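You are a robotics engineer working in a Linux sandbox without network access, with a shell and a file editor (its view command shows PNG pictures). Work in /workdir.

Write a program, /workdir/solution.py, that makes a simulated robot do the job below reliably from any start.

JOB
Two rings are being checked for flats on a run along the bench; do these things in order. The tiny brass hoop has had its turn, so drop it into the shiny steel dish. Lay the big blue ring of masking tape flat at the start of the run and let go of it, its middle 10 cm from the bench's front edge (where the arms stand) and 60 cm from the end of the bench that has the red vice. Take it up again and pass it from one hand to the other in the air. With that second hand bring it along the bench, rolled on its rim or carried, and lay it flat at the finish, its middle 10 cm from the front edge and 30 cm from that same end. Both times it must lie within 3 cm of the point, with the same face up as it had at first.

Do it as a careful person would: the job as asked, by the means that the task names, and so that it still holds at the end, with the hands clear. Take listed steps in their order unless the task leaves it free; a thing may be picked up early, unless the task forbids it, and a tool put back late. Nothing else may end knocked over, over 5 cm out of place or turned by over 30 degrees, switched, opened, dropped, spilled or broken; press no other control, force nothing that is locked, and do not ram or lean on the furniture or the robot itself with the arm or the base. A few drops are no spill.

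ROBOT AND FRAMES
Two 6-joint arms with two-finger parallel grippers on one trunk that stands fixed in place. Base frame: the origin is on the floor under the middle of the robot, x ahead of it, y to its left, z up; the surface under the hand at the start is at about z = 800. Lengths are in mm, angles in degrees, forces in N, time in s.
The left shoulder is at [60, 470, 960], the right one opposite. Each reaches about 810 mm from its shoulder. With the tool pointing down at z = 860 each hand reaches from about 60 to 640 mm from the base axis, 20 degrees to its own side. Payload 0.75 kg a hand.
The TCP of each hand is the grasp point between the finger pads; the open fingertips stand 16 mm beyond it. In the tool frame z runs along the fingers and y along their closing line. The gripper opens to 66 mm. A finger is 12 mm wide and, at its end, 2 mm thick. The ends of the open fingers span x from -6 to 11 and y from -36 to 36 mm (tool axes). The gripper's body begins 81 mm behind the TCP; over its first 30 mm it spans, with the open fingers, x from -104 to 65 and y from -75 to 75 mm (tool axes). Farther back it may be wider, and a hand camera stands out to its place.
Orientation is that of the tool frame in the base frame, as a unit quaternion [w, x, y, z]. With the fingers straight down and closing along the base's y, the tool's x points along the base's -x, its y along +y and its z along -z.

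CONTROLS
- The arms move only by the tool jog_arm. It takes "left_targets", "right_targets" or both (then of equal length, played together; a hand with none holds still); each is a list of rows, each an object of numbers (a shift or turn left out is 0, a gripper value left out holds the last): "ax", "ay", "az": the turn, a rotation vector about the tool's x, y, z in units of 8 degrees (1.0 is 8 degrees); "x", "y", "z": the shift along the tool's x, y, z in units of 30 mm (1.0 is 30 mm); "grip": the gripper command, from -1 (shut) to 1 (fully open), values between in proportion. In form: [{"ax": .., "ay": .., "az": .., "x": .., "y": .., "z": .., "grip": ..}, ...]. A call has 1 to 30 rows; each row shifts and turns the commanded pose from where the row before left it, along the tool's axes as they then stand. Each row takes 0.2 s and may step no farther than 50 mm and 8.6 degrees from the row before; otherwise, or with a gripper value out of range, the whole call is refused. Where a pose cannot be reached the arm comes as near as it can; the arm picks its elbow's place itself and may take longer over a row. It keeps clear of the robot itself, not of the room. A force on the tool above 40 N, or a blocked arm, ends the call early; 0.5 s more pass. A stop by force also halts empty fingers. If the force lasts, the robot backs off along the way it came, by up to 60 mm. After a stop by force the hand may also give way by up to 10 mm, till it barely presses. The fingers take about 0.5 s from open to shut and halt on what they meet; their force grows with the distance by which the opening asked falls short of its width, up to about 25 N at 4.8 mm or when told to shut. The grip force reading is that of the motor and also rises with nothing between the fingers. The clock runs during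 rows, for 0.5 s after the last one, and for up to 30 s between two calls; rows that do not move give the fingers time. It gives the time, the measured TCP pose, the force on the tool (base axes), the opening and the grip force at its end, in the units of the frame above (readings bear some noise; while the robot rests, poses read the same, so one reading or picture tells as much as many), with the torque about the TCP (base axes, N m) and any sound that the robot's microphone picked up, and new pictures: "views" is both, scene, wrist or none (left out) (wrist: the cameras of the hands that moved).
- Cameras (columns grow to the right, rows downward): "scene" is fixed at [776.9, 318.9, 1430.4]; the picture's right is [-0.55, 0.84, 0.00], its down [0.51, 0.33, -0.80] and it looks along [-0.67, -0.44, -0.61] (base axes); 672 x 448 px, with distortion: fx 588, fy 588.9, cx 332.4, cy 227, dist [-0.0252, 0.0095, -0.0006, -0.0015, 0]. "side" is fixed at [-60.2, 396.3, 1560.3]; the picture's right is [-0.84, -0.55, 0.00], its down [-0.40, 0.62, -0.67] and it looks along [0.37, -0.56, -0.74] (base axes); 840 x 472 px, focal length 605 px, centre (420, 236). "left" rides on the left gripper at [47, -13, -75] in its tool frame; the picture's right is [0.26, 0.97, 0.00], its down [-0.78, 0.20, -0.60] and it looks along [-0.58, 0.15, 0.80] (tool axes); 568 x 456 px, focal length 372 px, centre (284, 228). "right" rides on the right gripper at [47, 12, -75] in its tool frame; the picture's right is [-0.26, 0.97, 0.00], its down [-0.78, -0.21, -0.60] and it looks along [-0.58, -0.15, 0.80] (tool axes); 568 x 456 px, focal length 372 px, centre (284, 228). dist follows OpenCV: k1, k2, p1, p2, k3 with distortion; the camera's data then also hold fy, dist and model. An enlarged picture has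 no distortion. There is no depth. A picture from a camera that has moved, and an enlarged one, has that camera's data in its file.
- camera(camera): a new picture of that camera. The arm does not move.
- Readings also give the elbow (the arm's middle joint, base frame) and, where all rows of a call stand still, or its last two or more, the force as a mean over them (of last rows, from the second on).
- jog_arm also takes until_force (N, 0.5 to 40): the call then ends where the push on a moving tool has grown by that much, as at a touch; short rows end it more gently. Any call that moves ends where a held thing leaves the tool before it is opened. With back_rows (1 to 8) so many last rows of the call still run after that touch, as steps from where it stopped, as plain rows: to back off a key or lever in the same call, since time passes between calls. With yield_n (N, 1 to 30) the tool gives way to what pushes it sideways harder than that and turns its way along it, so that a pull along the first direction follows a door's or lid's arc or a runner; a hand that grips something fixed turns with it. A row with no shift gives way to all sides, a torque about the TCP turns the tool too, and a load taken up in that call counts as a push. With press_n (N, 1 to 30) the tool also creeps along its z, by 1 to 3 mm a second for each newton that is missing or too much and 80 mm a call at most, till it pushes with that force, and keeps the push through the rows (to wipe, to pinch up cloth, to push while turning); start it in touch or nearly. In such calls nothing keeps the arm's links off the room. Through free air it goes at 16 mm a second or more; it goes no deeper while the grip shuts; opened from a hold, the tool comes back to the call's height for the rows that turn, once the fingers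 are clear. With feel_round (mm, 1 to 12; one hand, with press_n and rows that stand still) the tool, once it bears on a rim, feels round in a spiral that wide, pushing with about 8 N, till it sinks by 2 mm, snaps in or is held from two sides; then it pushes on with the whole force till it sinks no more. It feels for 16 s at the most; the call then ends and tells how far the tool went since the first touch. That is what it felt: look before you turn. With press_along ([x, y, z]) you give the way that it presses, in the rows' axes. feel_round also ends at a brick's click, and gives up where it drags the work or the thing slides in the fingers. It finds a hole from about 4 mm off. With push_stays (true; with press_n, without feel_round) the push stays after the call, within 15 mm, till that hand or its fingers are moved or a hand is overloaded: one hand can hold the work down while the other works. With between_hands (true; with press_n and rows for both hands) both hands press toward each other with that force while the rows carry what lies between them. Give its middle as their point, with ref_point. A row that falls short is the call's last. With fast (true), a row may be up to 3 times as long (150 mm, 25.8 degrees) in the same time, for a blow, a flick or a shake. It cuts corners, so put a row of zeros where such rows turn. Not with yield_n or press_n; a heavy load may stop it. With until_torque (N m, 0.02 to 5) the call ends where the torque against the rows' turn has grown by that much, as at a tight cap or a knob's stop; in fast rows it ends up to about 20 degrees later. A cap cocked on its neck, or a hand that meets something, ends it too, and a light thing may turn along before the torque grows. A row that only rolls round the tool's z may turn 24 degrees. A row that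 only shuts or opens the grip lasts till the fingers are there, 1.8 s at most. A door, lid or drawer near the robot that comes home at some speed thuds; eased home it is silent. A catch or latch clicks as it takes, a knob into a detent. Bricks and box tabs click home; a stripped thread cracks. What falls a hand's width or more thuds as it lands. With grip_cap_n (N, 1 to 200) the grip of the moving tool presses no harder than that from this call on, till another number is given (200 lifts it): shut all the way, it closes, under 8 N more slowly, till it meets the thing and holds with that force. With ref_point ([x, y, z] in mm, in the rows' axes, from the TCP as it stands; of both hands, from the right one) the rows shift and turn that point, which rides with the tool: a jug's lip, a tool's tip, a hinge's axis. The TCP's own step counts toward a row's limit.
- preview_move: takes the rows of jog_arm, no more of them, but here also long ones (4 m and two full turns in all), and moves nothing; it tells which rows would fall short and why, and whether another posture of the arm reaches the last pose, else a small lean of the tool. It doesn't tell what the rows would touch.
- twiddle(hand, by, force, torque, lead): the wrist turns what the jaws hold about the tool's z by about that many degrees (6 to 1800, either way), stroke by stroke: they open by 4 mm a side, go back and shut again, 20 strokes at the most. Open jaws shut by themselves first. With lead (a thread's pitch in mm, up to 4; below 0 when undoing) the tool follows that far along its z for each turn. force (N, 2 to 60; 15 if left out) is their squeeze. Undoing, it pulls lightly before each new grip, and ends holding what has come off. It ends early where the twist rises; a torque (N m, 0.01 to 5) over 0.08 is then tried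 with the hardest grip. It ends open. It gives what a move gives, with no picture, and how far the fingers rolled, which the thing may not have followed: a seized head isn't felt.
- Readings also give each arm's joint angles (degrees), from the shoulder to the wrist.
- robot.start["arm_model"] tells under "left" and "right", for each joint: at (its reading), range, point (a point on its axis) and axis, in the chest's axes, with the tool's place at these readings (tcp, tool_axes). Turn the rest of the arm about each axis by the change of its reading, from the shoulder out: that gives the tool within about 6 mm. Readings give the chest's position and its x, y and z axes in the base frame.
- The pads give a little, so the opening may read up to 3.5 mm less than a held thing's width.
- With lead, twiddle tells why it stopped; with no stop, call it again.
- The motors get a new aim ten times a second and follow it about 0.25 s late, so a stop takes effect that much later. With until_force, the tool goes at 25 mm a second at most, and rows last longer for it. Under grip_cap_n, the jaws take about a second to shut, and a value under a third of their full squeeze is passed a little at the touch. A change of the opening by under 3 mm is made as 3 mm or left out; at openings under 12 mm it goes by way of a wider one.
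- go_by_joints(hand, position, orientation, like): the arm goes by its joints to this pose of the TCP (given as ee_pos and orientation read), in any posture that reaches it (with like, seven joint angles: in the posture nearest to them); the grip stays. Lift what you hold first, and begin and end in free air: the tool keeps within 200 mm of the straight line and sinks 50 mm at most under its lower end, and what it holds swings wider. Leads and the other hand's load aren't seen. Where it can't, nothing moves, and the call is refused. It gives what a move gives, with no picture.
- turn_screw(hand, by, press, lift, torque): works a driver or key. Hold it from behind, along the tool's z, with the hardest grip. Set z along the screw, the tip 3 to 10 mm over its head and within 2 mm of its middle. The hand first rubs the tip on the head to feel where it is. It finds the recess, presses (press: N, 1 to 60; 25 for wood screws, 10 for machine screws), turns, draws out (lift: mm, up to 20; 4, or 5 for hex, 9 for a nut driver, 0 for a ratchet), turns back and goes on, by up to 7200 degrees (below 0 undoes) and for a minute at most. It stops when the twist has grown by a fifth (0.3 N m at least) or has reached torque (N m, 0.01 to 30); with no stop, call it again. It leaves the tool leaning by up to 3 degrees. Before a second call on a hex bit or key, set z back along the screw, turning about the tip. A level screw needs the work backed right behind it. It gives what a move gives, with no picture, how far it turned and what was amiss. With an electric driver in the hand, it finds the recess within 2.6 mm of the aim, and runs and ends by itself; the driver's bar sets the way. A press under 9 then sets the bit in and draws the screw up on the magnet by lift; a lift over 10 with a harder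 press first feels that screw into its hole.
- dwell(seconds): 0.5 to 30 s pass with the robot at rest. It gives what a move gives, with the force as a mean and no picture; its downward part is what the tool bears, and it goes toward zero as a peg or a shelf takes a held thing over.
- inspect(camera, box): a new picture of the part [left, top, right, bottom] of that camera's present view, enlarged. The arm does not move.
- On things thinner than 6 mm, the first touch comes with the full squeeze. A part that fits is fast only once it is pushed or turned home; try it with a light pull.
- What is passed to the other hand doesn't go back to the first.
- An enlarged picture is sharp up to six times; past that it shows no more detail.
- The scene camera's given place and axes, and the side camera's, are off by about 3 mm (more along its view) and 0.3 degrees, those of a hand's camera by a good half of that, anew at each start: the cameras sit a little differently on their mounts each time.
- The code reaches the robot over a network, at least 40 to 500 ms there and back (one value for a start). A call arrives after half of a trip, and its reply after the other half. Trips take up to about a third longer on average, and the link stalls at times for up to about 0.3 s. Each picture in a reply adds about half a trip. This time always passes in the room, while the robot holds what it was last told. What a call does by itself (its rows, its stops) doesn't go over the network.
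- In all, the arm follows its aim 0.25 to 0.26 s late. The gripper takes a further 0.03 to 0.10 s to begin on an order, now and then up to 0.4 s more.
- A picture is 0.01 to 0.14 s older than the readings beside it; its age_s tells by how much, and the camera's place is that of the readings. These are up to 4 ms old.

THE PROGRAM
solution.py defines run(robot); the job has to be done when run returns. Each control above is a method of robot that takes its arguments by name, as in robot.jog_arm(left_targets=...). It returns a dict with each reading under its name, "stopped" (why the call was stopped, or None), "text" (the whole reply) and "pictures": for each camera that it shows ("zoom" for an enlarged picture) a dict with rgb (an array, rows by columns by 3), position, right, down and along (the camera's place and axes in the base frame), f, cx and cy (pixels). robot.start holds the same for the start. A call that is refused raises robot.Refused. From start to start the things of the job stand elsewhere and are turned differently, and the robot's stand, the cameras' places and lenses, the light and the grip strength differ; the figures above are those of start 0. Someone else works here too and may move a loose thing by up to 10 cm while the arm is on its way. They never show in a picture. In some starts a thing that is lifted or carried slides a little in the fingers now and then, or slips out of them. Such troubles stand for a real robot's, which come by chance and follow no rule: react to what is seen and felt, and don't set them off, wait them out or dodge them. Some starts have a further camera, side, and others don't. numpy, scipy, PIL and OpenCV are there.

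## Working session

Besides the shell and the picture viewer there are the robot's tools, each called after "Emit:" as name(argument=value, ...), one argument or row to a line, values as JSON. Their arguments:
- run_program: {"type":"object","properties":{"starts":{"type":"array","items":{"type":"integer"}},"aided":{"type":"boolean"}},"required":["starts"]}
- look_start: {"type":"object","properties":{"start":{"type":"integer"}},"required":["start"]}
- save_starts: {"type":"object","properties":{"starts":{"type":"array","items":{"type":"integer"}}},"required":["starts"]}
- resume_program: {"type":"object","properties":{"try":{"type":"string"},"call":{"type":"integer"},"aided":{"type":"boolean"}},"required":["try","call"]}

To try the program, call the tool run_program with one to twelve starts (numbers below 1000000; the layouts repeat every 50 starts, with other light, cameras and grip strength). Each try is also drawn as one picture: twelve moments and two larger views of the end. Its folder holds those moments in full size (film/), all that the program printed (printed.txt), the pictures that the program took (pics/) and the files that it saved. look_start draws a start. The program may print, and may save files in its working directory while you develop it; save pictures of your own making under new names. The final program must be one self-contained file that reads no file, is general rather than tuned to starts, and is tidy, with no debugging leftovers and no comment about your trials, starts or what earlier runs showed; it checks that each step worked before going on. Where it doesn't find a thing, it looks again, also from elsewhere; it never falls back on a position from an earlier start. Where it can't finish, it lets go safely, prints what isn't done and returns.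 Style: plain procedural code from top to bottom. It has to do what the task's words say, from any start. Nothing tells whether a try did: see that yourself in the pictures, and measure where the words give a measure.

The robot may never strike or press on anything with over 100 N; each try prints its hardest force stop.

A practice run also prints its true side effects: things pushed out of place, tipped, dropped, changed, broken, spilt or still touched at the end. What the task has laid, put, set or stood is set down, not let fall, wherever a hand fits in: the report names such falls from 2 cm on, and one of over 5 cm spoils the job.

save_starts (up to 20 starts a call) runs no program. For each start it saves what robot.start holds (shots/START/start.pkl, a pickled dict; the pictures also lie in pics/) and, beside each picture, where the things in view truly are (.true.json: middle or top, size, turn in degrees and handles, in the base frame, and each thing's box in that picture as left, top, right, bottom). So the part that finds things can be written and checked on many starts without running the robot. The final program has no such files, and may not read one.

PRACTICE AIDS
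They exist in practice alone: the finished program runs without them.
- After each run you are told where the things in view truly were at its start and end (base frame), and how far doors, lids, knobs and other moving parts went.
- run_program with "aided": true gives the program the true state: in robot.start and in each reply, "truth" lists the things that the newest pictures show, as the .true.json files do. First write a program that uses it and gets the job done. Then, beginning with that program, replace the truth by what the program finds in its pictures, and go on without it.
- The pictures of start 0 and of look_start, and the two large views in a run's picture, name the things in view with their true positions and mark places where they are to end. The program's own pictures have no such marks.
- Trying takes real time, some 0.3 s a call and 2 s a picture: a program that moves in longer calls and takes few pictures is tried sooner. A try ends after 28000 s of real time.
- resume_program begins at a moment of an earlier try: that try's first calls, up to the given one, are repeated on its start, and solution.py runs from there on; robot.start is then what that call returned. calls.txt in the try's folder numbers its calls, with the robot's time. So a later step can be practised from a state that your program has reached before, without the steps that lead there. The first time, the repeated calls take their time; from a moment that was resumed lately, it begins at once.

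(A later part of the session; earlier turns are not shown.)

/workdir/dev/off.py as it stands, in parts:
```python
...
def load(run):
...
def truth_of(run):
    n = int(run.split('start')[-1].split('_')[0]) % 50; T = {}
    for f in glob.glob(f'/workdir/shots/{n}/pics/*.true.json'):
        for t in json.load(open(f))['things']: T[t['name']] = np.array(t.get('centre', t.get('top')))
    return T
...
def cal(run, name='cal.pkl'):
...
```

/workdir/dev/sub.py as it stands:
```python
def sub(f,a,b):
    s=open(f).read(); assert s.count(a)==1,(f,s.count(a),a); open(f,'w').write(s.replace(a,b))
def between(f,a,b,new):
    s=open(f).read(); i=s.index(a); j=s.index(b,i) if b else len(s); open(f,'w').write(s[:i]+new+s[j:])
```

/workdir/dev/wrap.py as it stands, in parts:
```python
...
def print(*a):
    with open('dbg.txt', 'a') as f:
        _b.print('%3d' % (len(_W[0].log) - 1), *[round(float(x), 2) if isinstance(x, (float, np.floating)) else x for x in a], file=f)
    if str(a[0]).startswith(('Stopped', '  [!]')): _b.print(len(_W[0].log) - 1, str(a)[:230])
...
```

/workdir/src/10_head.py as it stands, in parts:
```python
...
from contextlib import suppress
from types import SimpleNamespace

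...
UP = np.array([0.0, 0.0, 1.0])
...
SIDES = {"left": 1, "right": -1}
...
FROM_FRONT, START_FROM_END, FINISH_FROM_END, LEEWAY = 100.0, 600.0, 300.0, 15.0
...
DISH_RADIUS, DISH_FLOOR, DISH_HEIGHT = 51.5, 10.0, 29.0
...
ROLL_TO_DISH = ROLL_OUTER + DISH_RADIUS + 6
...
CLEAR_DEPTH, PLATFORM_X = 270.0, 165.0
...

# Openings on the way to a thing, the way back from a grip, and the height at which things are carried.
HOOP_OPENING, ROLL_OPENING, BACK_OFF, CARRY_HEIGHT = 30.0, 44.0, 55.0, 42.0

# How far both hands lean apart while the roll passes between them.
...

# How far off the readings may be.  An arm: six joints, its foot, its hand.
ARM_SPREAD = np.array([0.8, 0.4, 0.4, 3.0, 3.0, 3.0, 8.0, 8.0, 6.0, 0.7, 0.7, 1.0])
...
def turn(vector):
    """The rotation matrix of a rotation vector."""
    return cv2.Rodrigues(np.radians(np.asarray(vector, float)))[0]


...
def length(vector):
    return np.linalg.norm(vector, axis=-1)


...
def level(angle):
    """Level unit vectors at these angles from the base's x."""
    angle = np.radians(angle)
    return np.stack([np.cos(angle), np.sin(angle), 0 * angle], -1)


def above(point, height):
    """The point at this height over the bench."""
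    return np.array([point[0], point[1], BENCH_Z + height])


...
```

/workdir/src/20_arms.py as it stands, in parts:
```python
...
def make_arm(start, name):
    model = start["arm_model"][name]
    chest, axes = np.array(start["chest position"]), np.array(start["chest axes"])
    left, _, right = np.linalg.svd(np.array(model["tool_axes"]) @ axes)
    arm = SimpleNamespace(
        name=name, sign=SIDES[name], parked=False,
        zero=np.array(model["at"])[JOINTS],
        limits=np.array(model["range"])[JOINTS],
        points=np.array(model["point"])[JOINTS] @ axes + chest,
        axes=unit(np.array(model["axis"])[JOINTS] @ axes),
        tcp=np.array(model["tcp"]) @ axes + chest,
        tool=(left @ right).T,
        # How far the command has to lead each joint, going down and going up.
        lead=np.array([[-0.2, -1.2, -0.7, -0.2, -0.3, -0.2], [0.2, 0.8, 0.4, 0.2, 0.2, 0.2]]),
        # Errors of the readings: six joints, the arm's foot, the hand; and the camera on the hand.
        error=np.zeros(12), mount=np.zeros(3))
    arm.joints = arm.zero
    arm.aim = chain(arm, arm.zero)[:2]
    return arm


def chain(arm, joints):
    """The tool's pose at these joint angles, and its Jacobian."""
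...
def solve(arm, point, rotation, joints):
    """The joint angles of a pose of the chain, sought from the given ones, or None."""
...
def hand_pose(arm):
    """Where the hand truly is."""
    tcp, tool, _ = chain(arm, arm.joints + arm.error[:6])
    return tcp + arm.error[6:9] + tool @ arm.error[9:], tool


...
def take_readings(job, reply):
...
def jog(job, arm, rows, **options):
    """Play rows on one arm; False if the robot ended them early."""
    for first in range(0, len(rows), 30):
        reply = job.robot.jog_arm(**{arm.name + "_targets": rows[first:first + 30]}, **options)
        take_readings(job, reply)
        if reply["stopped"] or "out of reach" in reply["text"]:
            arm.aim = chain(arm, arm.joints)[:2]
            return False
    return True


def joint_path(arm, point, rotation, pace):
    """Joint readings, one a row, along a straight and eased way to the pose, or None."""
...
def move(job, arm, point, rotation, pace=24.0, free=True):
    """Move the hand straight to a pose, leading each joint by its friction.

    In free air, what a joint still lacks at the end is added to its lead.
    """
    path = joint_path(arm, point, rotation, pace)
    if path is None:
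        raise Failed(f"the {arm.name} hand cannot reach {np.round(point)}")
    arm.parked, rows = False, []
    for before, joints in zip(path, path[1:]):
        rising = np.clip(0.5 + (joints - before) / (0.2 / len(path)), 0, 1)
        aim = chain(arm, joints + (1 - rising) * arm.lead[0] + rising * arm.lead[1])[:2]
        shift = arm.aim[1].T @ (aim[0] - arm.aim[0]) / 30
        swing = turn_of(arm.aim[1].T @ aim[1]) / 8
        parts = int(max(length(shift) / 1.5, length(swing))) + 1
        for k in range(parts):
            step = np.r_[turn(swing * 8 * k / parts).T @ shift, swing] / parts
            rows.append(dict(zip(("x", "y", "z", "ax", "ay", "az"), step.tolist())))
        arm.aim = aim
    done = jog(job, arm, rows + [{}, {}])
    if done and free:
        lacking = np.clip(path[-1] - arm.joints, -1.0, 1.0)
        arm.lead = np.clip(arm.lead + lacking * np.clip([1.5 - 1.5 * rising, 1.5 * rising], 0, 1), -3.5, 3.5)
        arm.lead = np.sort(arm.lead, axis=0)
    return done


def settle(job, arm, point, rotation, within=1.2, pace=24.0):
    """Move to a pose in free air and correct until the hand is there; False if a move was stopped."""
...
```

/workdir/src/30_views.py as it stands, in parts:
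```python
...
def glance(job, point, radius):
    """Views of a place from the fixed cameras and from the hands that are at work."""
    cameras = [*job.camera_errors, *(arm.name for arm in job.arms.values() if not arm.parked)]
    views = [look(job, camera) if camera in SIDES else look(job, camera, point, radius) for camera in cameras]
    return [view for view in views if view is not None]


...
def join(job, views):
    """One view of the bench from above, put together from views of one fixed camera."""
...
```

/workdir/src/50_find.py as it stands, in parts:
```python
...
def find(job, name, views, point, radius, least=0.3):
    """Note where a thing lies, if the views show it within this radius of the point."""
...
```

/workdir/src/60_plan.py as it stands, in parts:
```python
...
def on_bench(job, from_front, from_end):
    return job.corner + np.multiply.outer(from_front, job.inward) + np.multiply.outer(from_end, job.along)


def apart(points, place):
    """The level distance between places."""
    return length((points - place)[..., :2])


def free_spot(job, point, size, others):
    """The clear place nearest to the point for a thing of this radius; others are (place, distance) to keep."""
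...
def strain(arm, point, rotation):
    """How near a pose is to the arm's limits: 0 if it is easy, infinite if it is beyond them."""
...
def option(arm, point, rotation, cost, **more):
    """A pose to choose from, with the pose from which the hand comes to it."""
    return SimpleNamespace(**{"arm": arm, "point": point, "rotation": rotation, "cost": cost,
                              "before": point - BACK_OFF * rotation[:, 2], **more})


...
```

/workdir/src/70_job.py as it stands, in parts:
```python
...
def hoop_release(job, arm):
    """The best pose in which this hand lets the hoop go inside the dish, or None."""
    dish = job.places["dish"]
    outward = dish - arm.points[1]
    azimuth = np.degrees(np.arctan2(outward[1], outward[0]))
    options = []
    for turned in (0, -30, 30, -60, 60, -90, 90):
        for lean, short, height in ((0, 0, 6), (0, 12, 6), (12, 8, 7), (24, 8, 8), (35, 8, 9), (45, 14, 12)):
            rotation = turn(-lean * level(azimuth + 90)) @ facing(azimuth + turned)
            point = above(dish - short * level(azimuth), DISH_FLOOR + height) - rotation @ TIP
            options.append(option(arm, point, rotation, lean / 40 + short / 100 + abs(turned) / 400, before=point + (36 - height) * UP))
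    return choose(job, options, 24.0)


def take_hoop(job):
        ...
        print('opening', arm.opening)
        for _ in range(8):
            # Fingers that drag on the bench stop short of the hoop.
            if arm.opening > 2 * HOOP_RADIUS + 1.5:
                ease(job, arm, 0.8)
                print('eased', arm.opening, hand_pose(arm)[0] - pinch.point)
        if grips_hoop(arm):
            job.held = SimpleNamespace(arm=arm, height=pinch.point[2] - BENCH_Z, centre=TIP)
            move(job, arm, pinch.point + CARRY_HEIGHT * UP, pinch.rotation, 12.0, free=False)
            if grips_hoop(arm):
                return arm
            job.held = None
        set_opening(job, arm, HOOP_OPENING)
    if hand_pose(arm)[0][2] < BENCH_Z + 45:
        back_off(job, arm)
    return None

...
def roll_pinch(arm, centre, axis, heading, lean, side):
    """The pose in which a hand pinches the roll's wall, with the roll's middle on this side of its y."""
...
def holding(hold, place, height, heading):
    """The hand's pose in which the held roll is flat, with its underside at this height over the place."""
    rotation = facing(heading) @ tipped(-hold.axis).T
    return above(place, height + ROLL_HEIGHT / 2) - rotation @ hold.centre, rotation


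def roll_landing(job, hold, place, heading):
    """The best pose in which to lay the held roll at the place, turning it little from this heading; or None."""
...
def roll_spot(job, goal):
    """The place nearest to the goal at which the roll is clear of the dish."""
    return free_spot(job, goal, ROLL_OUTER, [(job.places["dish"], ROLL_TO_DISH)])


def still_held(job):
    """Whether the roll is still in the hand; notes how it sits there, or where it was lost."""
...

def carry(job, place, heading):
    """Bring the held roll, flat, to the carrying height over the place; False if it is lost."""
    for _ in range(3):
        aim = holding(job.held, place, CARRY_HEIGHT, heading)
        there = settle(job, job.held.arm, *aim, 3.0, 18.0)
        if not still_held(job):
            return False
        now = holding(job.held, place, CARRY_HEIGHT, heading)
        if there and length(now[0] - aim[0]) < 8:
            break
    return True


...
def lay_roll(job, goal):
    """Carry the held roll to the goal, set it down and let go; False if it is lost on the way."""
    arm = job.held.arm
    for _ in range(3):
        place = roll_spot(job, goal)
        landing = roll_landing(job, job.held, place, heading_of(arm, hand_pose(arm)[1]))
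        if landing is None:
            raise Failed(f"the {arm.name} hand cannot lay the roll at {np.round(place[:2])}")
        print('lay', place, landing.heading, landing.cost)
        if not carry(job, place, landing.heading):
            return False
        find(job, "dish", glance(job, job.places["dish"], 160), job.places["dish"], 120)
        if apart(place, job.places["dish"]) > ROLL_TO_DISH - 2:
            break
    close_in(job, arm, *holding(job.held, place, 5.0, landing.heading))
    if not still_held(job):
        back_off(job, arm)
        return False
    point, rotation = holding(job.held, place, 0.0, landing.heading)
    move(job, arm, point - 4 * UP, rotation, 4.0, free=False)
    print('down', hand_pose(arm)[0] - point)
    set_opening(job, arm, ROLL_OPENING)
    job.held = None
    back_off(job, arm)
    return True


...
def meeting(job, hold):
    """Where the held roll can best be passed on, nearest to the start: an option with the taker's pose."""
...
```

View /workdir/v/a.png

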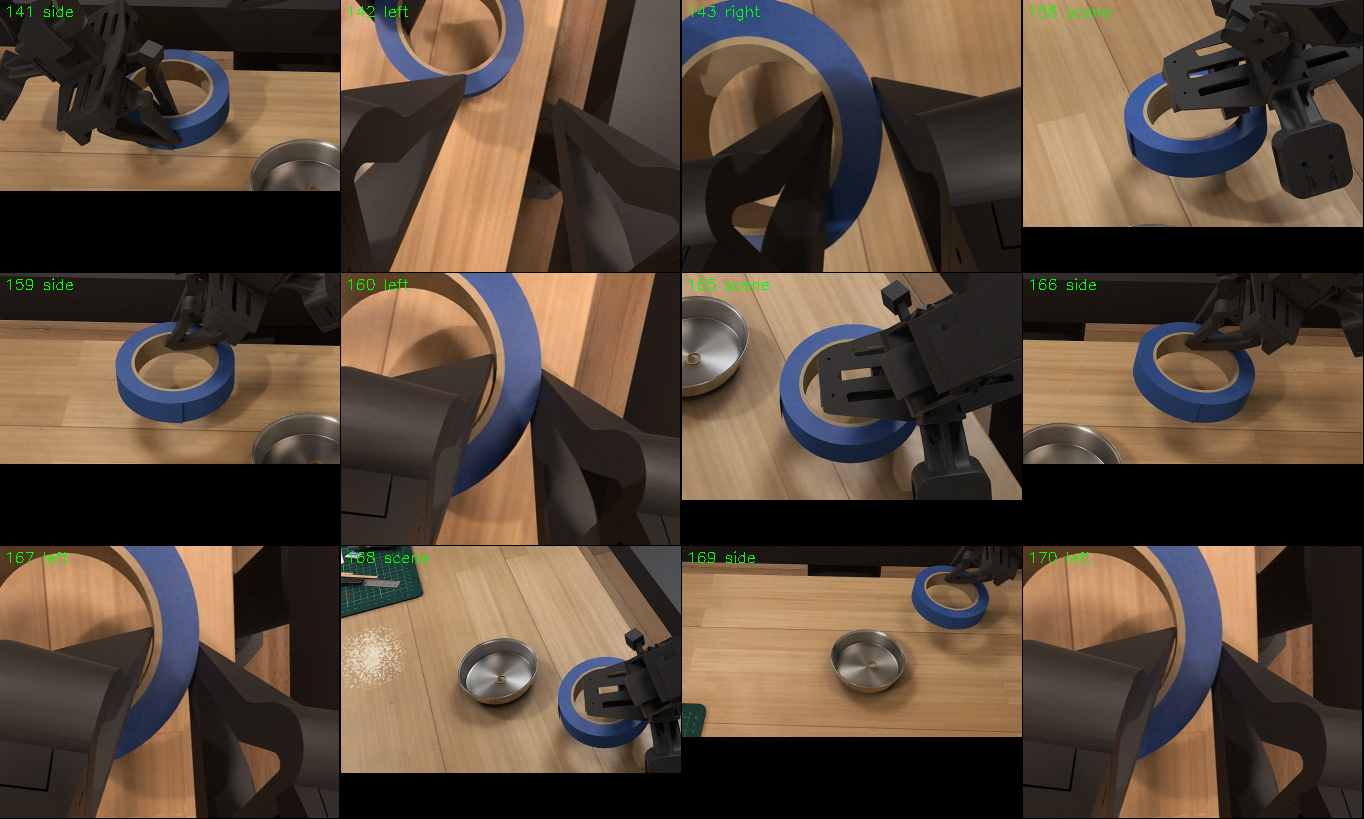

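```bash
cd /workdir; grep -h meet runs/00[89]*/dbg.txt; cat > dev/lead.py <<'E'
exec(open('/workdir/dev/off.py').read())
rows=[]
for run in sorted(glob.glob('/workdir/runs/00[789]_*')):
    log=pickle.load(open(run+'/log.pkl','rb'))
    st=log[0][2]; job=SimpleNamespace(arms={n:make_arm(st,n) for n in SIDES}); take_readings(job,st)
    cmd={n:a.joints for n,a in job.arms.items()}
    for i,(n,k,r) in enumerate(log):
        if n!='jog_arm': continue
        h='left' if 'left_targets' in k else 'right'; a=job.arms[h]; j0=a.joints.copy()
        P=[cmd[h]]
        for row in k[h+'_targets']:
            p,R=a.aim
            a.aim=(p+R@np.array([row.get(c,0) for c in 'xyz'])*30,R@turn(np.array([row.get(c,0) for c in ('ax','ay','az')])*8))
            q=solve(a,*a.aim,P[-1]); P.append(q if q is not None else P[-1])
        cmd[h]=P[-1]; take_readings(job,r)
        if r['stopped'] or 'out of reach' in r['text']:
            a.aim=chain(a,a.joints)[:2]; cmd[h]=a.joints; continue
        P=np.array(P)
        if len(P)<9 or k[h+'_targets'][-1] or 'grip' in k[h+'_targets'][0]: continue
        tcp,tool,J=chain(a,a.joints)
        if tcp[2]<835: continue
        rows.append(dict(run=run[-11:],h=h,i=i,off=cmd[h]-a.joints,last=P[-1]-P[max(len(P)-8,1)],tot=a.joints-j0,q=a.joints,J=J,tcp=tcp,held=8<a.opening<22 and r[h+'_grasp_force']>20))
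pickle.dump(rows,open('/tmp/rows.pkl','wb'))
off=np.array([r['off'] for r in rows]); last=np.array([r['last'] for r in rows]); tot=np.array([r['tot'] for r in rows]); held=np.array([r['held'] for r in rows])
np.set_printoptions(precision=2)
for j in range(6):
    for s in (-1,1):
        m=(last[:,j]*s>0.3)&(tot[:,j]*s>2)
        print(j,s,m.sum(),'mean %.2f sd %.2f'%(off[m&~held,j].mean(),off[m&~held,j].std()),'held mean %.2f sd %.2f'%(off[m&held,j].mean(),off[m&held,j].std()),end=' | ')
        g={}
        for r,mm in zip(rows,m):
            if mm and not r['held']: g.setdefault((r['run'],r['h']),[]).append(r['off'][j])
        print('within-arm sd %.2f between %.2f'%(np.mean([np.std(v) for v in g.values() if len(v)>2]),np.std([np.mean(v) for v in g.values() if len(v)>2])))
E
python dev/lead.py
```

```text
131 meet [ 292.9 -150.7  800. ] 90 0.25
120 meet [ 337.9 -130.4  800. ] 90 0.24
236 meet [ 343.7 -149.6  800. ] 90 0.32
120 meet [ 389.8 -108.   800. ] 90 0.39
116 meet [ 289.3 -149.9  800. ] 90 0.35
116 meet [ 335.9 -129.6  800. ] 90 0.3
121 meet [ 360.7 -161.8  800. ] 90 0.78
142 meet [ 343.7 -149.3  800. ] 90 0.33
119 meet [ 290.6 -148.6  800. ] 90 0.24
132 meet [ 341.3 -133.7  800. ] 90 0.23
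124 meet [ 290.6 -150.7  800. ] 90 0.23
0 -1 203 mean 0.06 sd 0.33 held mean -0.12 sd 0.11 | within-arm sd 0.28 between 0.17
0 1 112 mean 0.11 sd 0.13 held mean 0.09 sd 0.10 | within-arm sd 0.08 between 0.09
1 -1 198 mean -1.18 sd 0.46 held mean -1.36 sd 0.27 | within-arm sd 0.35 between 0.19
1 1 209 mean 0.56 sd 0.33 held mean 0.78 sd 0.00 | within-arm sd 0.20 between 0.23
2 -1 245 mean -0.35 sd 0.38 held mean nan sd nan | within-arm sd 0.27 between 0.22
2 1 143 mean 0.19 sd 0.28 held mean 0.30 sd 0.25 | within-arm sd 0.17 between 0.19
3 -1 82 mean -0.42 sd 0.46 held mean nan sd nan | within-arm sd 0.33 between 0.28
3 1 90 mean 0.03 sd 0.53 held mean 0.17 sd 0.54 | within-arm sd 0.37 between 0.43
4 -1 137 mean -0.26 sd 0.28 held mean -0.34 sd 0.27 | within-arm sd 0.22 between 0.13
4 1 194 mean 0.13 sd 0.26 held mean 0.17 sd 0.24 | within-arm sd 0.22 between 0.10
5 -1 165 mean 0.02 sd 0.49 held mean 0.08 sd 0.33 | within-arm sd 0.39 between 0.27
5 1 187 mean 0.21 sd 0.33 held mean -0.06 sd 0.35 | within-arm sd 0.26 between 0.19/workdir/dev/lead.py:29: RuntimeWarning: Mean of empty slice.
  print(j,s,m.sum(),'mean %.2f sd %.2f'%(off[m&~held,j].mean(),off[m&~held,j].std()),'held mean %.2f sd %.2f'%(off[m&held,j].mean(),off[m&held,j].std()),end=' | ')
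numpy/_core/_methods.py:144: RuntimeWarning: invalid value encountered in scalar divide
  ret = ret.dtype.type(ret / rcount)
numpy/_core/_methods.py:222: RuntimeWarning: Degrees of freedom <= 0 for slice
  ret = _var(a, axis=axis, dtype=dtype, out=out, ddof=ddof,
numpy/_core/_methods.py:180: RuntimeWarning: invalid value encountered in divide
  arrmean = um.true_divide(arrmean, div, out=arrmean,
numpy/_core/_methods.py:214: RuntimeWarning: invalid value encountered in scalar divide
  ret = ret.dtype.type(ret / rcount)
```

```bash
cd /workdir; cat > dev/lead2.py <<'E'
exec(open('/workdir/dev/off.py').read())
# estimated real path of each long move (backlash model) against the straight line between its ends
NOM=np.array([[-0.1,-1.25,-0.4,-0.4,-0.3,-0.1],[0.1,0.6,0.25,0.1,0.15,0.2]])
for run in sorted(glob.glob('/workdir/runs/'+sys.argv[1])):
    log=pickle.load(open(run+'/log.pkl','rb'))
    st=log[0][2]; job=SimpleNamespace(arms={n:make_arm(st,n) for n in SIDES}); take_readings(job,st)
    cmd={n:a.joints for n,a in job.arms.items()}; out=[]
    for i,(n,k,r) in enumerate(log):
        if n!='jog_arm': continue
        h='left' if 'left_targets' in k else 'right'; a=job.arms[h]; j0=a.joints.copy()
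        P=[cmd[h]]
        for row in k[h+'_targets']:
            p,R=a.aim
            a.aim=(p+R@np.array([row.get(c,0) for c in 'xyz'])*30,R@turn(np.array([row.get(c,0) for c in ('ax','ay','az')])*8))
            q=solve(a,*a.aim,P[-1]); P.append(q if q is not None else P[-1])
        cmd[h]=P[-1]; take_readings(job,r)
        if r['stopped'] or 'out of reach' in r['text']:
            a.aim=chain(a,a.joints)[:2]; cmd[h]=a.joints; continue
        q=j0.copy(); Z=[]
        for c in P:
            q=np.clip(q,c-NOM[1],c-NOM[0]); Z.append(chain(a,q)[0])
        Z=np.array(Z); end=chain(a,a.joints)[0]
        if len(P)>10 and abs(Z[0,2]-end[2])<15 and Z[0,2]<900 and apart(Z[0],end)>60:
            out.append('%d:%s %.0f>%.0f (model %.0f) min %.0f'%(i,h[0],Z[0,2],end[2],Z[-1,2],Z[:,2].min()))
            if len(sys.argv)>2 and i==int(sys.argv[2]): print(Z[:,2], np.array(P)[:,1:3].T)
    print(run[-11:],' | '.join(out))
E
python dev/lead2.py '00[89]_*'; python dev/lead2.py 009_start4 161
```

```text
008_start14 131:r 900>898 (model 902) min 896
008_start17 97:r 866>863 (model 864) min 862 | 160:l 873>869 (model 868) min 868
008_start18 51:r 857>860 (model 862) min 854 | 87:r 867>863 (model 863) min 863 | 154:l 871>870 (model 868) min 868
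008_start19 50:r 874>872 (model 870) min 869 | 139:r 858>859 (model 862) min 857 | 161:r 834>834 (model 837) min 834 | 204:r 870>865 (model 868) min 868 | 267:l 864>869 (model 869) min 860
/008_start3 51:l 861>858 (model 861) min 857 | 85:r 872>869 (model 871) min 871 | 153:l 862>866 (model 868) min 862
/008_start8 52:r 855>864 (model 865) min 853 | 84:r 870>868 (model 868) min 868 | 103:r 877>866 (model 866) min 866 | 152:l 871>868 (model 866) min 866
/009_start1 53:l 862>861 (model 862) min 857 | 85:r 869>867 (model 867) min 867 | 147:l 867>866 (model 866) min 866
009_start14 56:r 852>857 (model 861) min 851 | 88:r 868>864 (model 867) min 867 | 157:l 871>873 (model 873) min 870
009_start19 50:r 856>862 (model 864) min 855 | 73:r 834>834 (model 836) min 834 | 110:r 869>868 (model 870) min 869 | 175:l 864>869 (model 868) min 863
/009_start2 52:r 876>870 (model 870) min 870 | 59:r 860>862 (model 863) min 860 | 88:r 866>862 (model 861) min 861 | 150:l 861>869 (model 866) min 860
/009_start4 49:l 857>865 (model 863) min 853 | 81:r 868>865 (model 867) min 867 | 161:l 862>854 (model 858) min 858
/009_start5 56:l 859>865 (model 864) min 854 | 93:r 870>868 (model 868) min 868 | 155:l 863>860 (model 859) min 858
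[862.2 857.9 857.9 858.  858.  858.  858.  858.  858.  858.  858.  858.  858.  858.  858.  858.  857.9 857.9 857.9 858.  858.  858.  858.  858.  858.1 858.1 858.1 858.1 858.1 858.1] [[ 43.3  43.2  42.6  41.8  40.7  39.3  37.7  36.   34.1  32.2  30.2  28.2  26.2  24.3  22.4  20.7  19.   17.4  16.   14.7  13.6  12.6  11.8  11.1  10.6  10.2  10.    9.9   9.9   9.9]
 [ 66.6  67.6  68.6  70.1  72.2  74.8  77.7  80.9  84.3  87.8  91.3  94.9  98.3 101.7 104.9 108.  110.8 113.4 115.7 117.8 119.6 121.2 122.5 123.5 124.3 124.9 125.2 125.3 125.3 125.3]]
/009_start4 49:l 857>865 (model 863) min 853 | 81:r 868>865 (model 867) min 867 | 161:l 862>854 (model 858) min 858
```

```bash
cd /workdir; cat > /tmp/e.py <<'E'
exec(open('/workdir/dev/sub.py').read())
sub('src/10_head.py','''# Openings on the way to a thing, the way back from a grip, and the height at which things are carried.
HOOP_OPENING, ROLL_OPENING, BACK_OFF, CARRY_HEIGHT = 30.0, 44.0, 55.0, 42.0
''','''# The openings on the way to a thing, and the way back from a grip.
HOOP_OPENING, ROLL_OPENING, BACK_OFF = 30.0, 44.0, 55.0

# The heights at which things are carried over the bare bench, and over the dish.
CARRY_HEIGHT, OVER_DISH = 42.0, 60.0
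''')
sub('src/10_head.py','''# How far off the readings may be.''','''# How far the command has to lead each joint against its friction, going down and going up.
USUAL_LEAD = np.array([[-0.15, -1.25, -0.5, -0.3, -0.3, -0.15], [0.15, 0.65, 0.3, 0.15, 0.2, 0.2]])

# How far off the readings may be.''')
sub('src/20_arms.py','''        tool=(left @ right).T,
        # How far the command has to lead each joint, going down and going up.
        lead=np.array([[-0.2, -1.2, -0.7, -0.2, -0.3, -0.2], [0.2, 0.8, 0.4, 0.2, 0.2, 0.2]]),
''','''        tool=(left @ right).T, lead=USUAL_LEAD,
''')
sub('src/20_arms.py','''    In free air, what a joint still lacks at the end is added to its lead.
''','''    In free air, what a joint still lacks at the end is added to its lead; far away, half of that holds.
''')
sub('src/20_arms.py','''    arm.parked, rows = False, []
''','''    if length(point - hand_pose(arm)[0]) > 90:
        arm.lead = (arm.lead + USUAL_LEAD) / 2
    arm.parked, rows = False, []
''')
sub('src/70_job.py','''            options.append(option(arm, point, rotation, lean / 40 + short / 100 + abs(turned) / 400, before=point + (36 - height) * UP))
''','''            cost = lean / 40 + short / 100 + abs(turned) / 400
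            options.append(option(arm, point, rotation, cost, before=point + (OVER_DISH - DISH_FLOOR - height) * UP))
''')
sub('src/70_job.py','''pinch.point + CARRY_HEIGHT * UP, pinch.rotation, 12.0''','''pinch.point + OVER_DISH * UP, pinch.rotation, 12.0''')
sub('src/70_job.py','''def carry(job, place, heading):
    """Bring the held roll, flat, to the carrying height over the place; False if it is lost."""
    for _ in range(3):
''','''def stops_before(job, place, heading):
    """Where, and how high, the held roll stops on its way to the place: round the dish, or else over it."""
    here, dish = job.places["roll"], job.places["dish"]
    if apart(here, place) < 10:
        return []
    ring = [dish + radius * level(angle) for radius in (135, 165) for angle in range(0, 360, 15)]
    ring = [spot for spot in ring if 55 < (spot - job.corner) @ job.inward < CLEAR_DEPTH - 20
            and strain(job.held.arm, *holding(job.held, spot, CARRY_HEIGHT, heading)) < np.inf]

    def gaps(stops):
        return apart(np.linspace([here, *stops], [*stops, place], 20), dish) - ROLL_TO_DISH

    def cost(stops):
        legs = apart(np.array([here, *stops]), np.array([*stops, place]))
        return 40 * len(stops) + legs @ (1 + np.maximum(8 - gaps(stops), 0).mean(0))

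    stops = min([(), *combinations(ring, 1), *permutations(ring, 2)], key=cost)
    print('way', here, np.array(stops), place, gaps(stops).min())
    if gaps(stops).min() > -5:
        return [(stop, CARRY_HEIGHT) for stop in stops]
    return [(stop, OVER_DISH) for stop in (here, *stops, place)]


def carry(job, place, heading):
    """Bring the held roll, flat, to the carrying height over the place; False if it is lost."""
    for stop, height in stops_before(job, place, heading):
        settle(job, job.held.arm, *holding(job.held, stop, height, heading), 8.0, 18.0)
        if not still_held(job):
            return False
    for _ in range(3):
''')
sub('src/10_head.py','''from types import''','''from itertools import combinations, permutations
from types import''')
sub('src/70_job.py','''    arm = job.held.arm
    for _ in range(3):
        place = roll_spot(job, goal)
''','''    arm, place = job.held.arm, None
    for _ in range(3):
        find(job, "dish", glance(job, job.places["dish"], 160), job.places["dish"], 120)
        if place is not None and apart(place, job.places["dish"]) > ROLL_TO_DISH - 2:
            break
        place = roll_spot(job, goal)
''')
sub('src/70_job.py','''            return False
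        find(job, "dish", glance(job, job.places["dish"], 160), job.places["dish"], 120)
        if apart(place, job.places["dish"]) > ROLL_TO_DISH - 2:
            break
''','''            return False
''')
E
python /tmp/e.py
cat > dev/ways.py <<'E'
exec(open('/workdir/dev/off.py').read())
import builtins
job,V,T=cal('/workdir/runs/009_start4')
job.inward=np.array([1.,0,0]); job.along=np.array([0,-1.,0]); job.second,job.first=job.arms['left'],job.arms['right']
P=builtins.print
for n in range(20):
    T=truth_of('start%d'%n); s=T['bench front strip']
    job.corner=np.array([s[0]-130,s[1]+950,800.]); job.start,job.finish=(on_bench(job,100.,d) for d in (600.,300.))
    job.places={'dish':above(T['parts dish'],0),'roll':T['masking tape']}
    if apart(roll_spot(job,job.start),job.start)>LEEWAY: job.places['dish']=free_spot(job,job.places['dish'],DISH_RADIUS,[(job.start,ROLL_TO_DISH)])
    P(n,'dish',job.places['dish'][:2],'front',job.corner[0])
    t=time.time()
    job.held=roll_pinch(job.first,job.places['roll'],UP,0,0,1).hold
    stops_before(job,roll_spot(job,job.start),0)
    job.places['roll']=roll_spot(job,job.start)
    plan=meeting(job,roll_pinch(job.first,job.start,UP,-90,35,-1).hold)
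    job.places['roll']=plan.place; job.held=plan.hold
    L=roll_landing(job,job.held,roll_spot(job,job.finish),plan.heading)
    stops_before(job,roll_spot(job,job.finish),L.heading)
P(time.time()-t)
E
python dev/ways.py 2>&1 | tr '\n' ' ' | sed 's/ \([0-9]* dish\)/\n\1/g; s/ 800\. *//g; s/  */ /g'
```

```text
0 dish [388. -31.] front 190.0 way [ 380. -211. 812.] [] [ 290. -150. ] 40.214686602846186 way [ 290. -150. ] [[257.6 -65.9]] [290. 150.] 10.523200114504675
1 dish [404. -27.] front 240.0 way [ 433. -192. 812.] [] [ 340. -150. ] 25.159770450629438 way [ 340. -150. ] [[ 308.5 -122.5 ] [ 308.5 68.5 ]] [340. 150.] -17.70846071816051
2 dish [444. -9.] front 190.0 way [ 397. -266. 812.] [] [ 290. -150. ] 95.49894635749483 way [ 290. -150. ] [] [290. 150.] 40.703966204277364
3 dish [533. 69.] front 290.0 way [ 496. -212. 812.] [] [ 390. -150. ] 147.9364060267922 way [ 390. -110. ] [] [390. 150.] 29.704271288126918
4 dish [422. 0.] front 240.0 way [ 440. -228. 812.] [] [ 340. -150. ] 57.65028517086482 way [ 340. -150. ] [[305.1 -67.5] [305.1 67.5]] [340. 150.] 3.6673937092544406
5 dish [415. 8.] front 190.0 way [ 393. -159. 812.] [] [ 290. -150. ] 55.14286865284622 way [ 290. -150. ] [] [290. 150.] 11.700044321321784
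6 dish [393. -17.] front 190.0 way [ 391. -242. 812.] [] [ 290. -150. ] 54.92009392459629 way [ 290. -150. ] [[262.6 17.9]] [290. 150.] 9.78446995834399
7 dish [493. 96.] front 240.0 way [ 450. -140. 812.] [] [ 340. -100. ] 123.2037641791651 way [ 340. -100. ] [] [340. 200.] 39.839128891945634
8 dish [286. 1.] front 190.0 way [ 400. -190. 812.] [] [ 290. -150. ] 37.75297084135751 way [ 290. -150. ] [[428.9 -81.5] [402.9 68.5]] [290. 150.] 9.902196871890354
9 dish [528. -30.] front 290.0 way [ 493. -187. 812.] [] [ 390. -150. ] 46.3139733814523 way [ 390. -110. ] [] [390. 150.] 24.71605751855104
10 dish [488. -35.] front 240.0 way [ 450. -190. 812.] [] [ 340. -150. ] 45.3589313896173 way [ 340. -150. ] [] [340. 150.] 34.76759892162603
11 dish [486. -12.] front 290.0 way [ 489. -214. 812.] [] [ 390. -150. ] 54.7111871357681 way [ 390. -110. ] [[355.6 -46.9]] [390. 150.] 9.216590169762085
12 dish [485. 54.] front 240.0 way [ 430. -211. 812.] [] [ 340. -150. ] 136.9198147203182 way [ 340. -150. ] [] [340. 150.] 31.705501853781513
13 dish [424. -47.] front 240.0 way [ 437. -225. 812.] [] [ 340. -150. ] 19.5989056146566 way [ 340. -150. ] [[ 307.1 -114.5 ] [ 307.1 20.5 ]] [340. 150.] 3.6673937092544406
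14 dish [447. -85.] front 290.0 way [ 483. -307. 812.] [] [ 390. -200. ] 15.05108102388543 way [ 360. -160. ] [[ 351.5 -180.5 ] [ 351.5 10.5 ]] [390. 100.] -17.70846071816051
15 dish [398. -63.] front 190.0 way [ 393. -310. 812.] [] [ 290. -150. ] 25.38309197591464 way [ 290. -150. ] [[267.6 -28.1]] [290. 150.] 8.643851972808292
16 dish [413. 73.] front 290.0 way [ 500. -140. 812.] [] [ 390. -100. ] 61.22220489095365 way [ 390. -100. ] [[529.9 5.5] [529.7 189.7]] [390. 200.] 3.525243337381383
17 dish [331. -31.] front 190.0 way [ 400. -190. 812.] [] [ 290. -150. ] 12.565007051205455 way [ 290. -150. ] [[ 248.5 -173.9 ] [ 248.5 111.9 ]] [290. 150.] -30.45791145589682
18 dish [419. -46.] front 240.0 way [ 435. -277. 812.] [] [ 340. -150. ] 17.302450206724686 way [ 340. -150. ] [[ 302.1 -113.5 ] [ 302.1 21.5 ]] [340. 150.] 3.6673937092544406
19 dish [337.3 -36.4] front 240.0 way [ 450. -190. 812.] [] [ 340. -150. ] 0.35129844714005287 way [ 340. -150. ] [[ 432.8 -131.8 ] [ 467.7 -1.4 ]] [340. 150.] -1.2821208926402505 0.14144659042358398 
```

```bash
cd /workdir; cat > /tmp/e.py <<'E'
exec(open('/workdir/dev/sub.py').read())
between('src/70_job.py','def stops_before(','def carry(','''def stops_before(job, place, heading):
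    """Where, and how high, the held roll stops on its way to the place: round the dish, or else over it."""
    here, dish = job.places["roll"], job.places["dish"]
    ahead = job.along * np.sign((place - here) @ job.along)
    lanes = [dish + aside * job.inward for aside in (-126, 126, -118, 118, -111, 111)]
    detours = [[lane - reach * ahead, lane + reach * ahead] for lane in lanes for reach in (40, 70, 100)
               if 40 < (lane - job.corner) @ job.inward < CLEAR_DEPTH - 15]
    for spare in (8, 0, -4):
        least = max(min(ROLL_TO_DISH + spare, apart(here, dish) - 2, apart(place, dish) - 2), ROLL_TO_DISH - 6)
        for stops in [[], *detours]:
            clear = apart(np.linspace([here, *stops], [*stops, place], 30), dish).min() > least
            poses = [holding(job.held, stop, CARRY_HEIGHT, heading) for stop in stops]
            if clear and all(strain(job.held.arm, *pose) < np.inf for pose in poses):
                print('way', here, np.array(stops), place, spare)
                return [(stop, CARRY_HEIGHT) for stop in stops]
    print('way high', here, place)
    return [(stop, OVER_DISH) for stop in (here, place) if apart(here, place) > 10]


''')
sub('src/10_head.py','''from itertools import combinations, permutations
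''','')
E
python /tmp/e.py;python dev/ways.py 2>&1 | tr '\n' ' ' | sed 's/ \([0-9]* dish\)/\n\1/g; s/ 800\. *//g; s/  */ /g'
```

```text
0 dish [388. -31.] front 190.0 way [ 380. -211. 812.] [] [ 290. -150. ] 8 way [ 290. -150. ] [[262. -71.] [262. 9.]] [290. 150.] 8
1 dish [404. -27.] front 240.0 way [ 433. -192. 812.] [] [ 340. -150. ] 8 way [ 340. -150. ] [[286. -67.] [286. 13.]] [340. 150.] 0
2 dish [444. -9.] front 190.0 way [ 397. -266. 812.] [] [ 290. -150. ] 8 way [ 290. -150. ] [] [290. 150.] 8
3 dish [533. 69.] front 290.0 way [ 496. -212. 812.] [] [ 390. -150. ] 8 way [ 390. -110. ] [] [390. 150.] 8
4 dish [422. 0.] front 240.0 way [ 440. -228. 812.] [] [ 340. -150. ] 8 way [ 340. -150. ] [[296. -40.] [296. 40.]] [340. 150.] 8
5 dish [415. 8.] front 190.0 way [ 393. -159. 812.] [] [ 290. -150. ] 8 way [ 290. -150. ] [] [290. 150.] 8
6 dish [393. -17.] front 190.0 way [ 391. -242. 812.] [] [ 290. -150. ] 8 way [ 290. -150. ] [[267. -57.] [267. 23.]] [290. 150.] 8
7 dish [493. 96.] front 240.0 way [ 450. -140. 812.] [] [ 340. -100. ] 8 way [ 340. -100. ] [] [340. 200.] 8
8 dish [286. 1.] front 190.0 way [ 400. -190. 812.] [] [ 290. -150. ] 8 way [ 290. -150. ] [[412. -69.] [412. 71.]] [290. 150.] 8
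9 dish [528. -30.] front 290.0 way [ 493. -187. 812.] [] [ 390. -150. ] 8 way [ 390. -110. ] [] [390. 150.] 8
10 dish [488. -35.] front 240.0 way [ 450. -190. 812.] [] [ 340. -150. ] 8 way [ 340. -150. ] [] [340. 150.] 8
11 dish [486. -12.] front 290.0 way [ 489. -214. 812.] [] [ 390. -150. ] 8 way [ 390. -110. ] [[360. -52.] [360. 28.]] [390. 150.] 8
12 dish [485. 54.] front 240.0 way [ 430. -211. 812.] [] [ 340. -150. ] 8 way [ 340. -150. ] [] [340. 150.] 8
13 dish [424. -47.] front 240.0 way [ 437. -225. 812.] [] [ 340. -150. ] 8 way [ 340. -150. ] [[298. -87.] [298. -7.]] [340. 150.] 8
14 dish [447. -85.] front 290.0 way [ 483. -307. 812.] [] [ 390. -200. ] 8 way [ 360. -160. ] [[ 336. -125. ] [ 336. -45. ]] [390. 100.] -4
15 dish [398. -63.] front 190.0 way [ 393. -310. 812.] [] [ 290. -150. ] 8 way [ 290. -150. ] [[ 272. -103. ] [ 272. -23. ]] [290. 150.] 8
16 dish [413. 73.] front 290.0 way [ 500. -140. 812.] [] [ 390. -100. ] 8 way [ 390. -100. ] [[539. -27.] [539. 173.]] [390. 200.] 0
17 dish [331. -31.] front 190.0 way [ 400. -190. 812.] [] [ 290. -150. ] 8 way high [ 290. -150. ] [290. 150.]
18 dish [419. -46.] front 240.0 way [ 435. -277. 812.] [] [ 340. -150. ] 8 way [ 340. -150. ] [[293. -86.] [293. -6.]] [340. 150.] 8
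19 dish [337.3 -36.4] front 240.0 way [ 450. -190. 812.] [] [ 340. -150. ] 8 way high [ 340. -150. ] [340. 150.] 0.08568906784057617 
```

```bash
cd /workdir; sed -i 's/for reach in (40, 70, 100)$/for reach in (40, 70, 100, 125)/' src/70_job.py; python dev/ways.py 2>&1 | tr '\n' ' ' | sed 's/ \([0-9]* dish\)/\n\1/g; s/ 800\. *//g; s/  */ /g' | tail -7
cat >> dev/wrap.py <<'E'
_NOSIDE = False
_run2 = run
def run(robot):
    if _NOSIDE: robot.start['pictures'].pop('side', None)
    _run2(robot)
E
cat > dev/build.sh <<'E'
#!/bin/bash
cd /workdir; cat src/*.py dev/wrap.py > solution.py
if [ "$1" = noside ]; then sed -i 's/^_NOSIDE = False/_NOSIDE = True/' solution.py; fi
python -m py_compile solution.py
E
chmod +x dev/build.sh; dev/build.sh noside
```

```text
13 dish [424. -47.] front 240.0 way [ 437. -225. 812.] [] [ 340. -150. ] 8 way [ 340. -150. ] [[298. -87.] [298. -7.]] [340. 150.] 8
14 dish [447. -85.] front 290.0 way [ 483. -307. 812.] [] [ 390. -200. ] 8 way [ 360. -160. ] [[ 336. -125. ] [ 336. -45. ]] [390. 100.] -4
15 dish [398. -63.] front 190.0 way [ 393. -310. 812.] [] [ 290. -150. ] 8 way [ 290. -150. ] [[ 272. -103. ] [ 272. -23. ]] [290. 150.] 8
16 dish [413. 73.] front 290.0 way [ 500. -140. 812.] [] [ 390. -100. ] 8 way [ 390. -100. ] [[539. -27.] [539. 173.]] [390. 200.] 0
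17 dish [331. -31.] front 190.0 way [ 400. -190. 812.] [] [ 290. -150. ] 8 way high [ 290. -150. ] [290. 150.]
18 dish [419. -46.] front 240.0 way [ 435. -277. 812.] [] [ 340. -150. ] 8 way [ 340. -150. ] [[293. -86.] [293. -6.]] [340. 150.] 8
19 dish [337.3 -36.4] front 240.0 way [ 450. -190. 812.] [] [ 340. -150. ] 8 way high [ 340. -150. ] [340. 150.] 0.10814619064331055 
```

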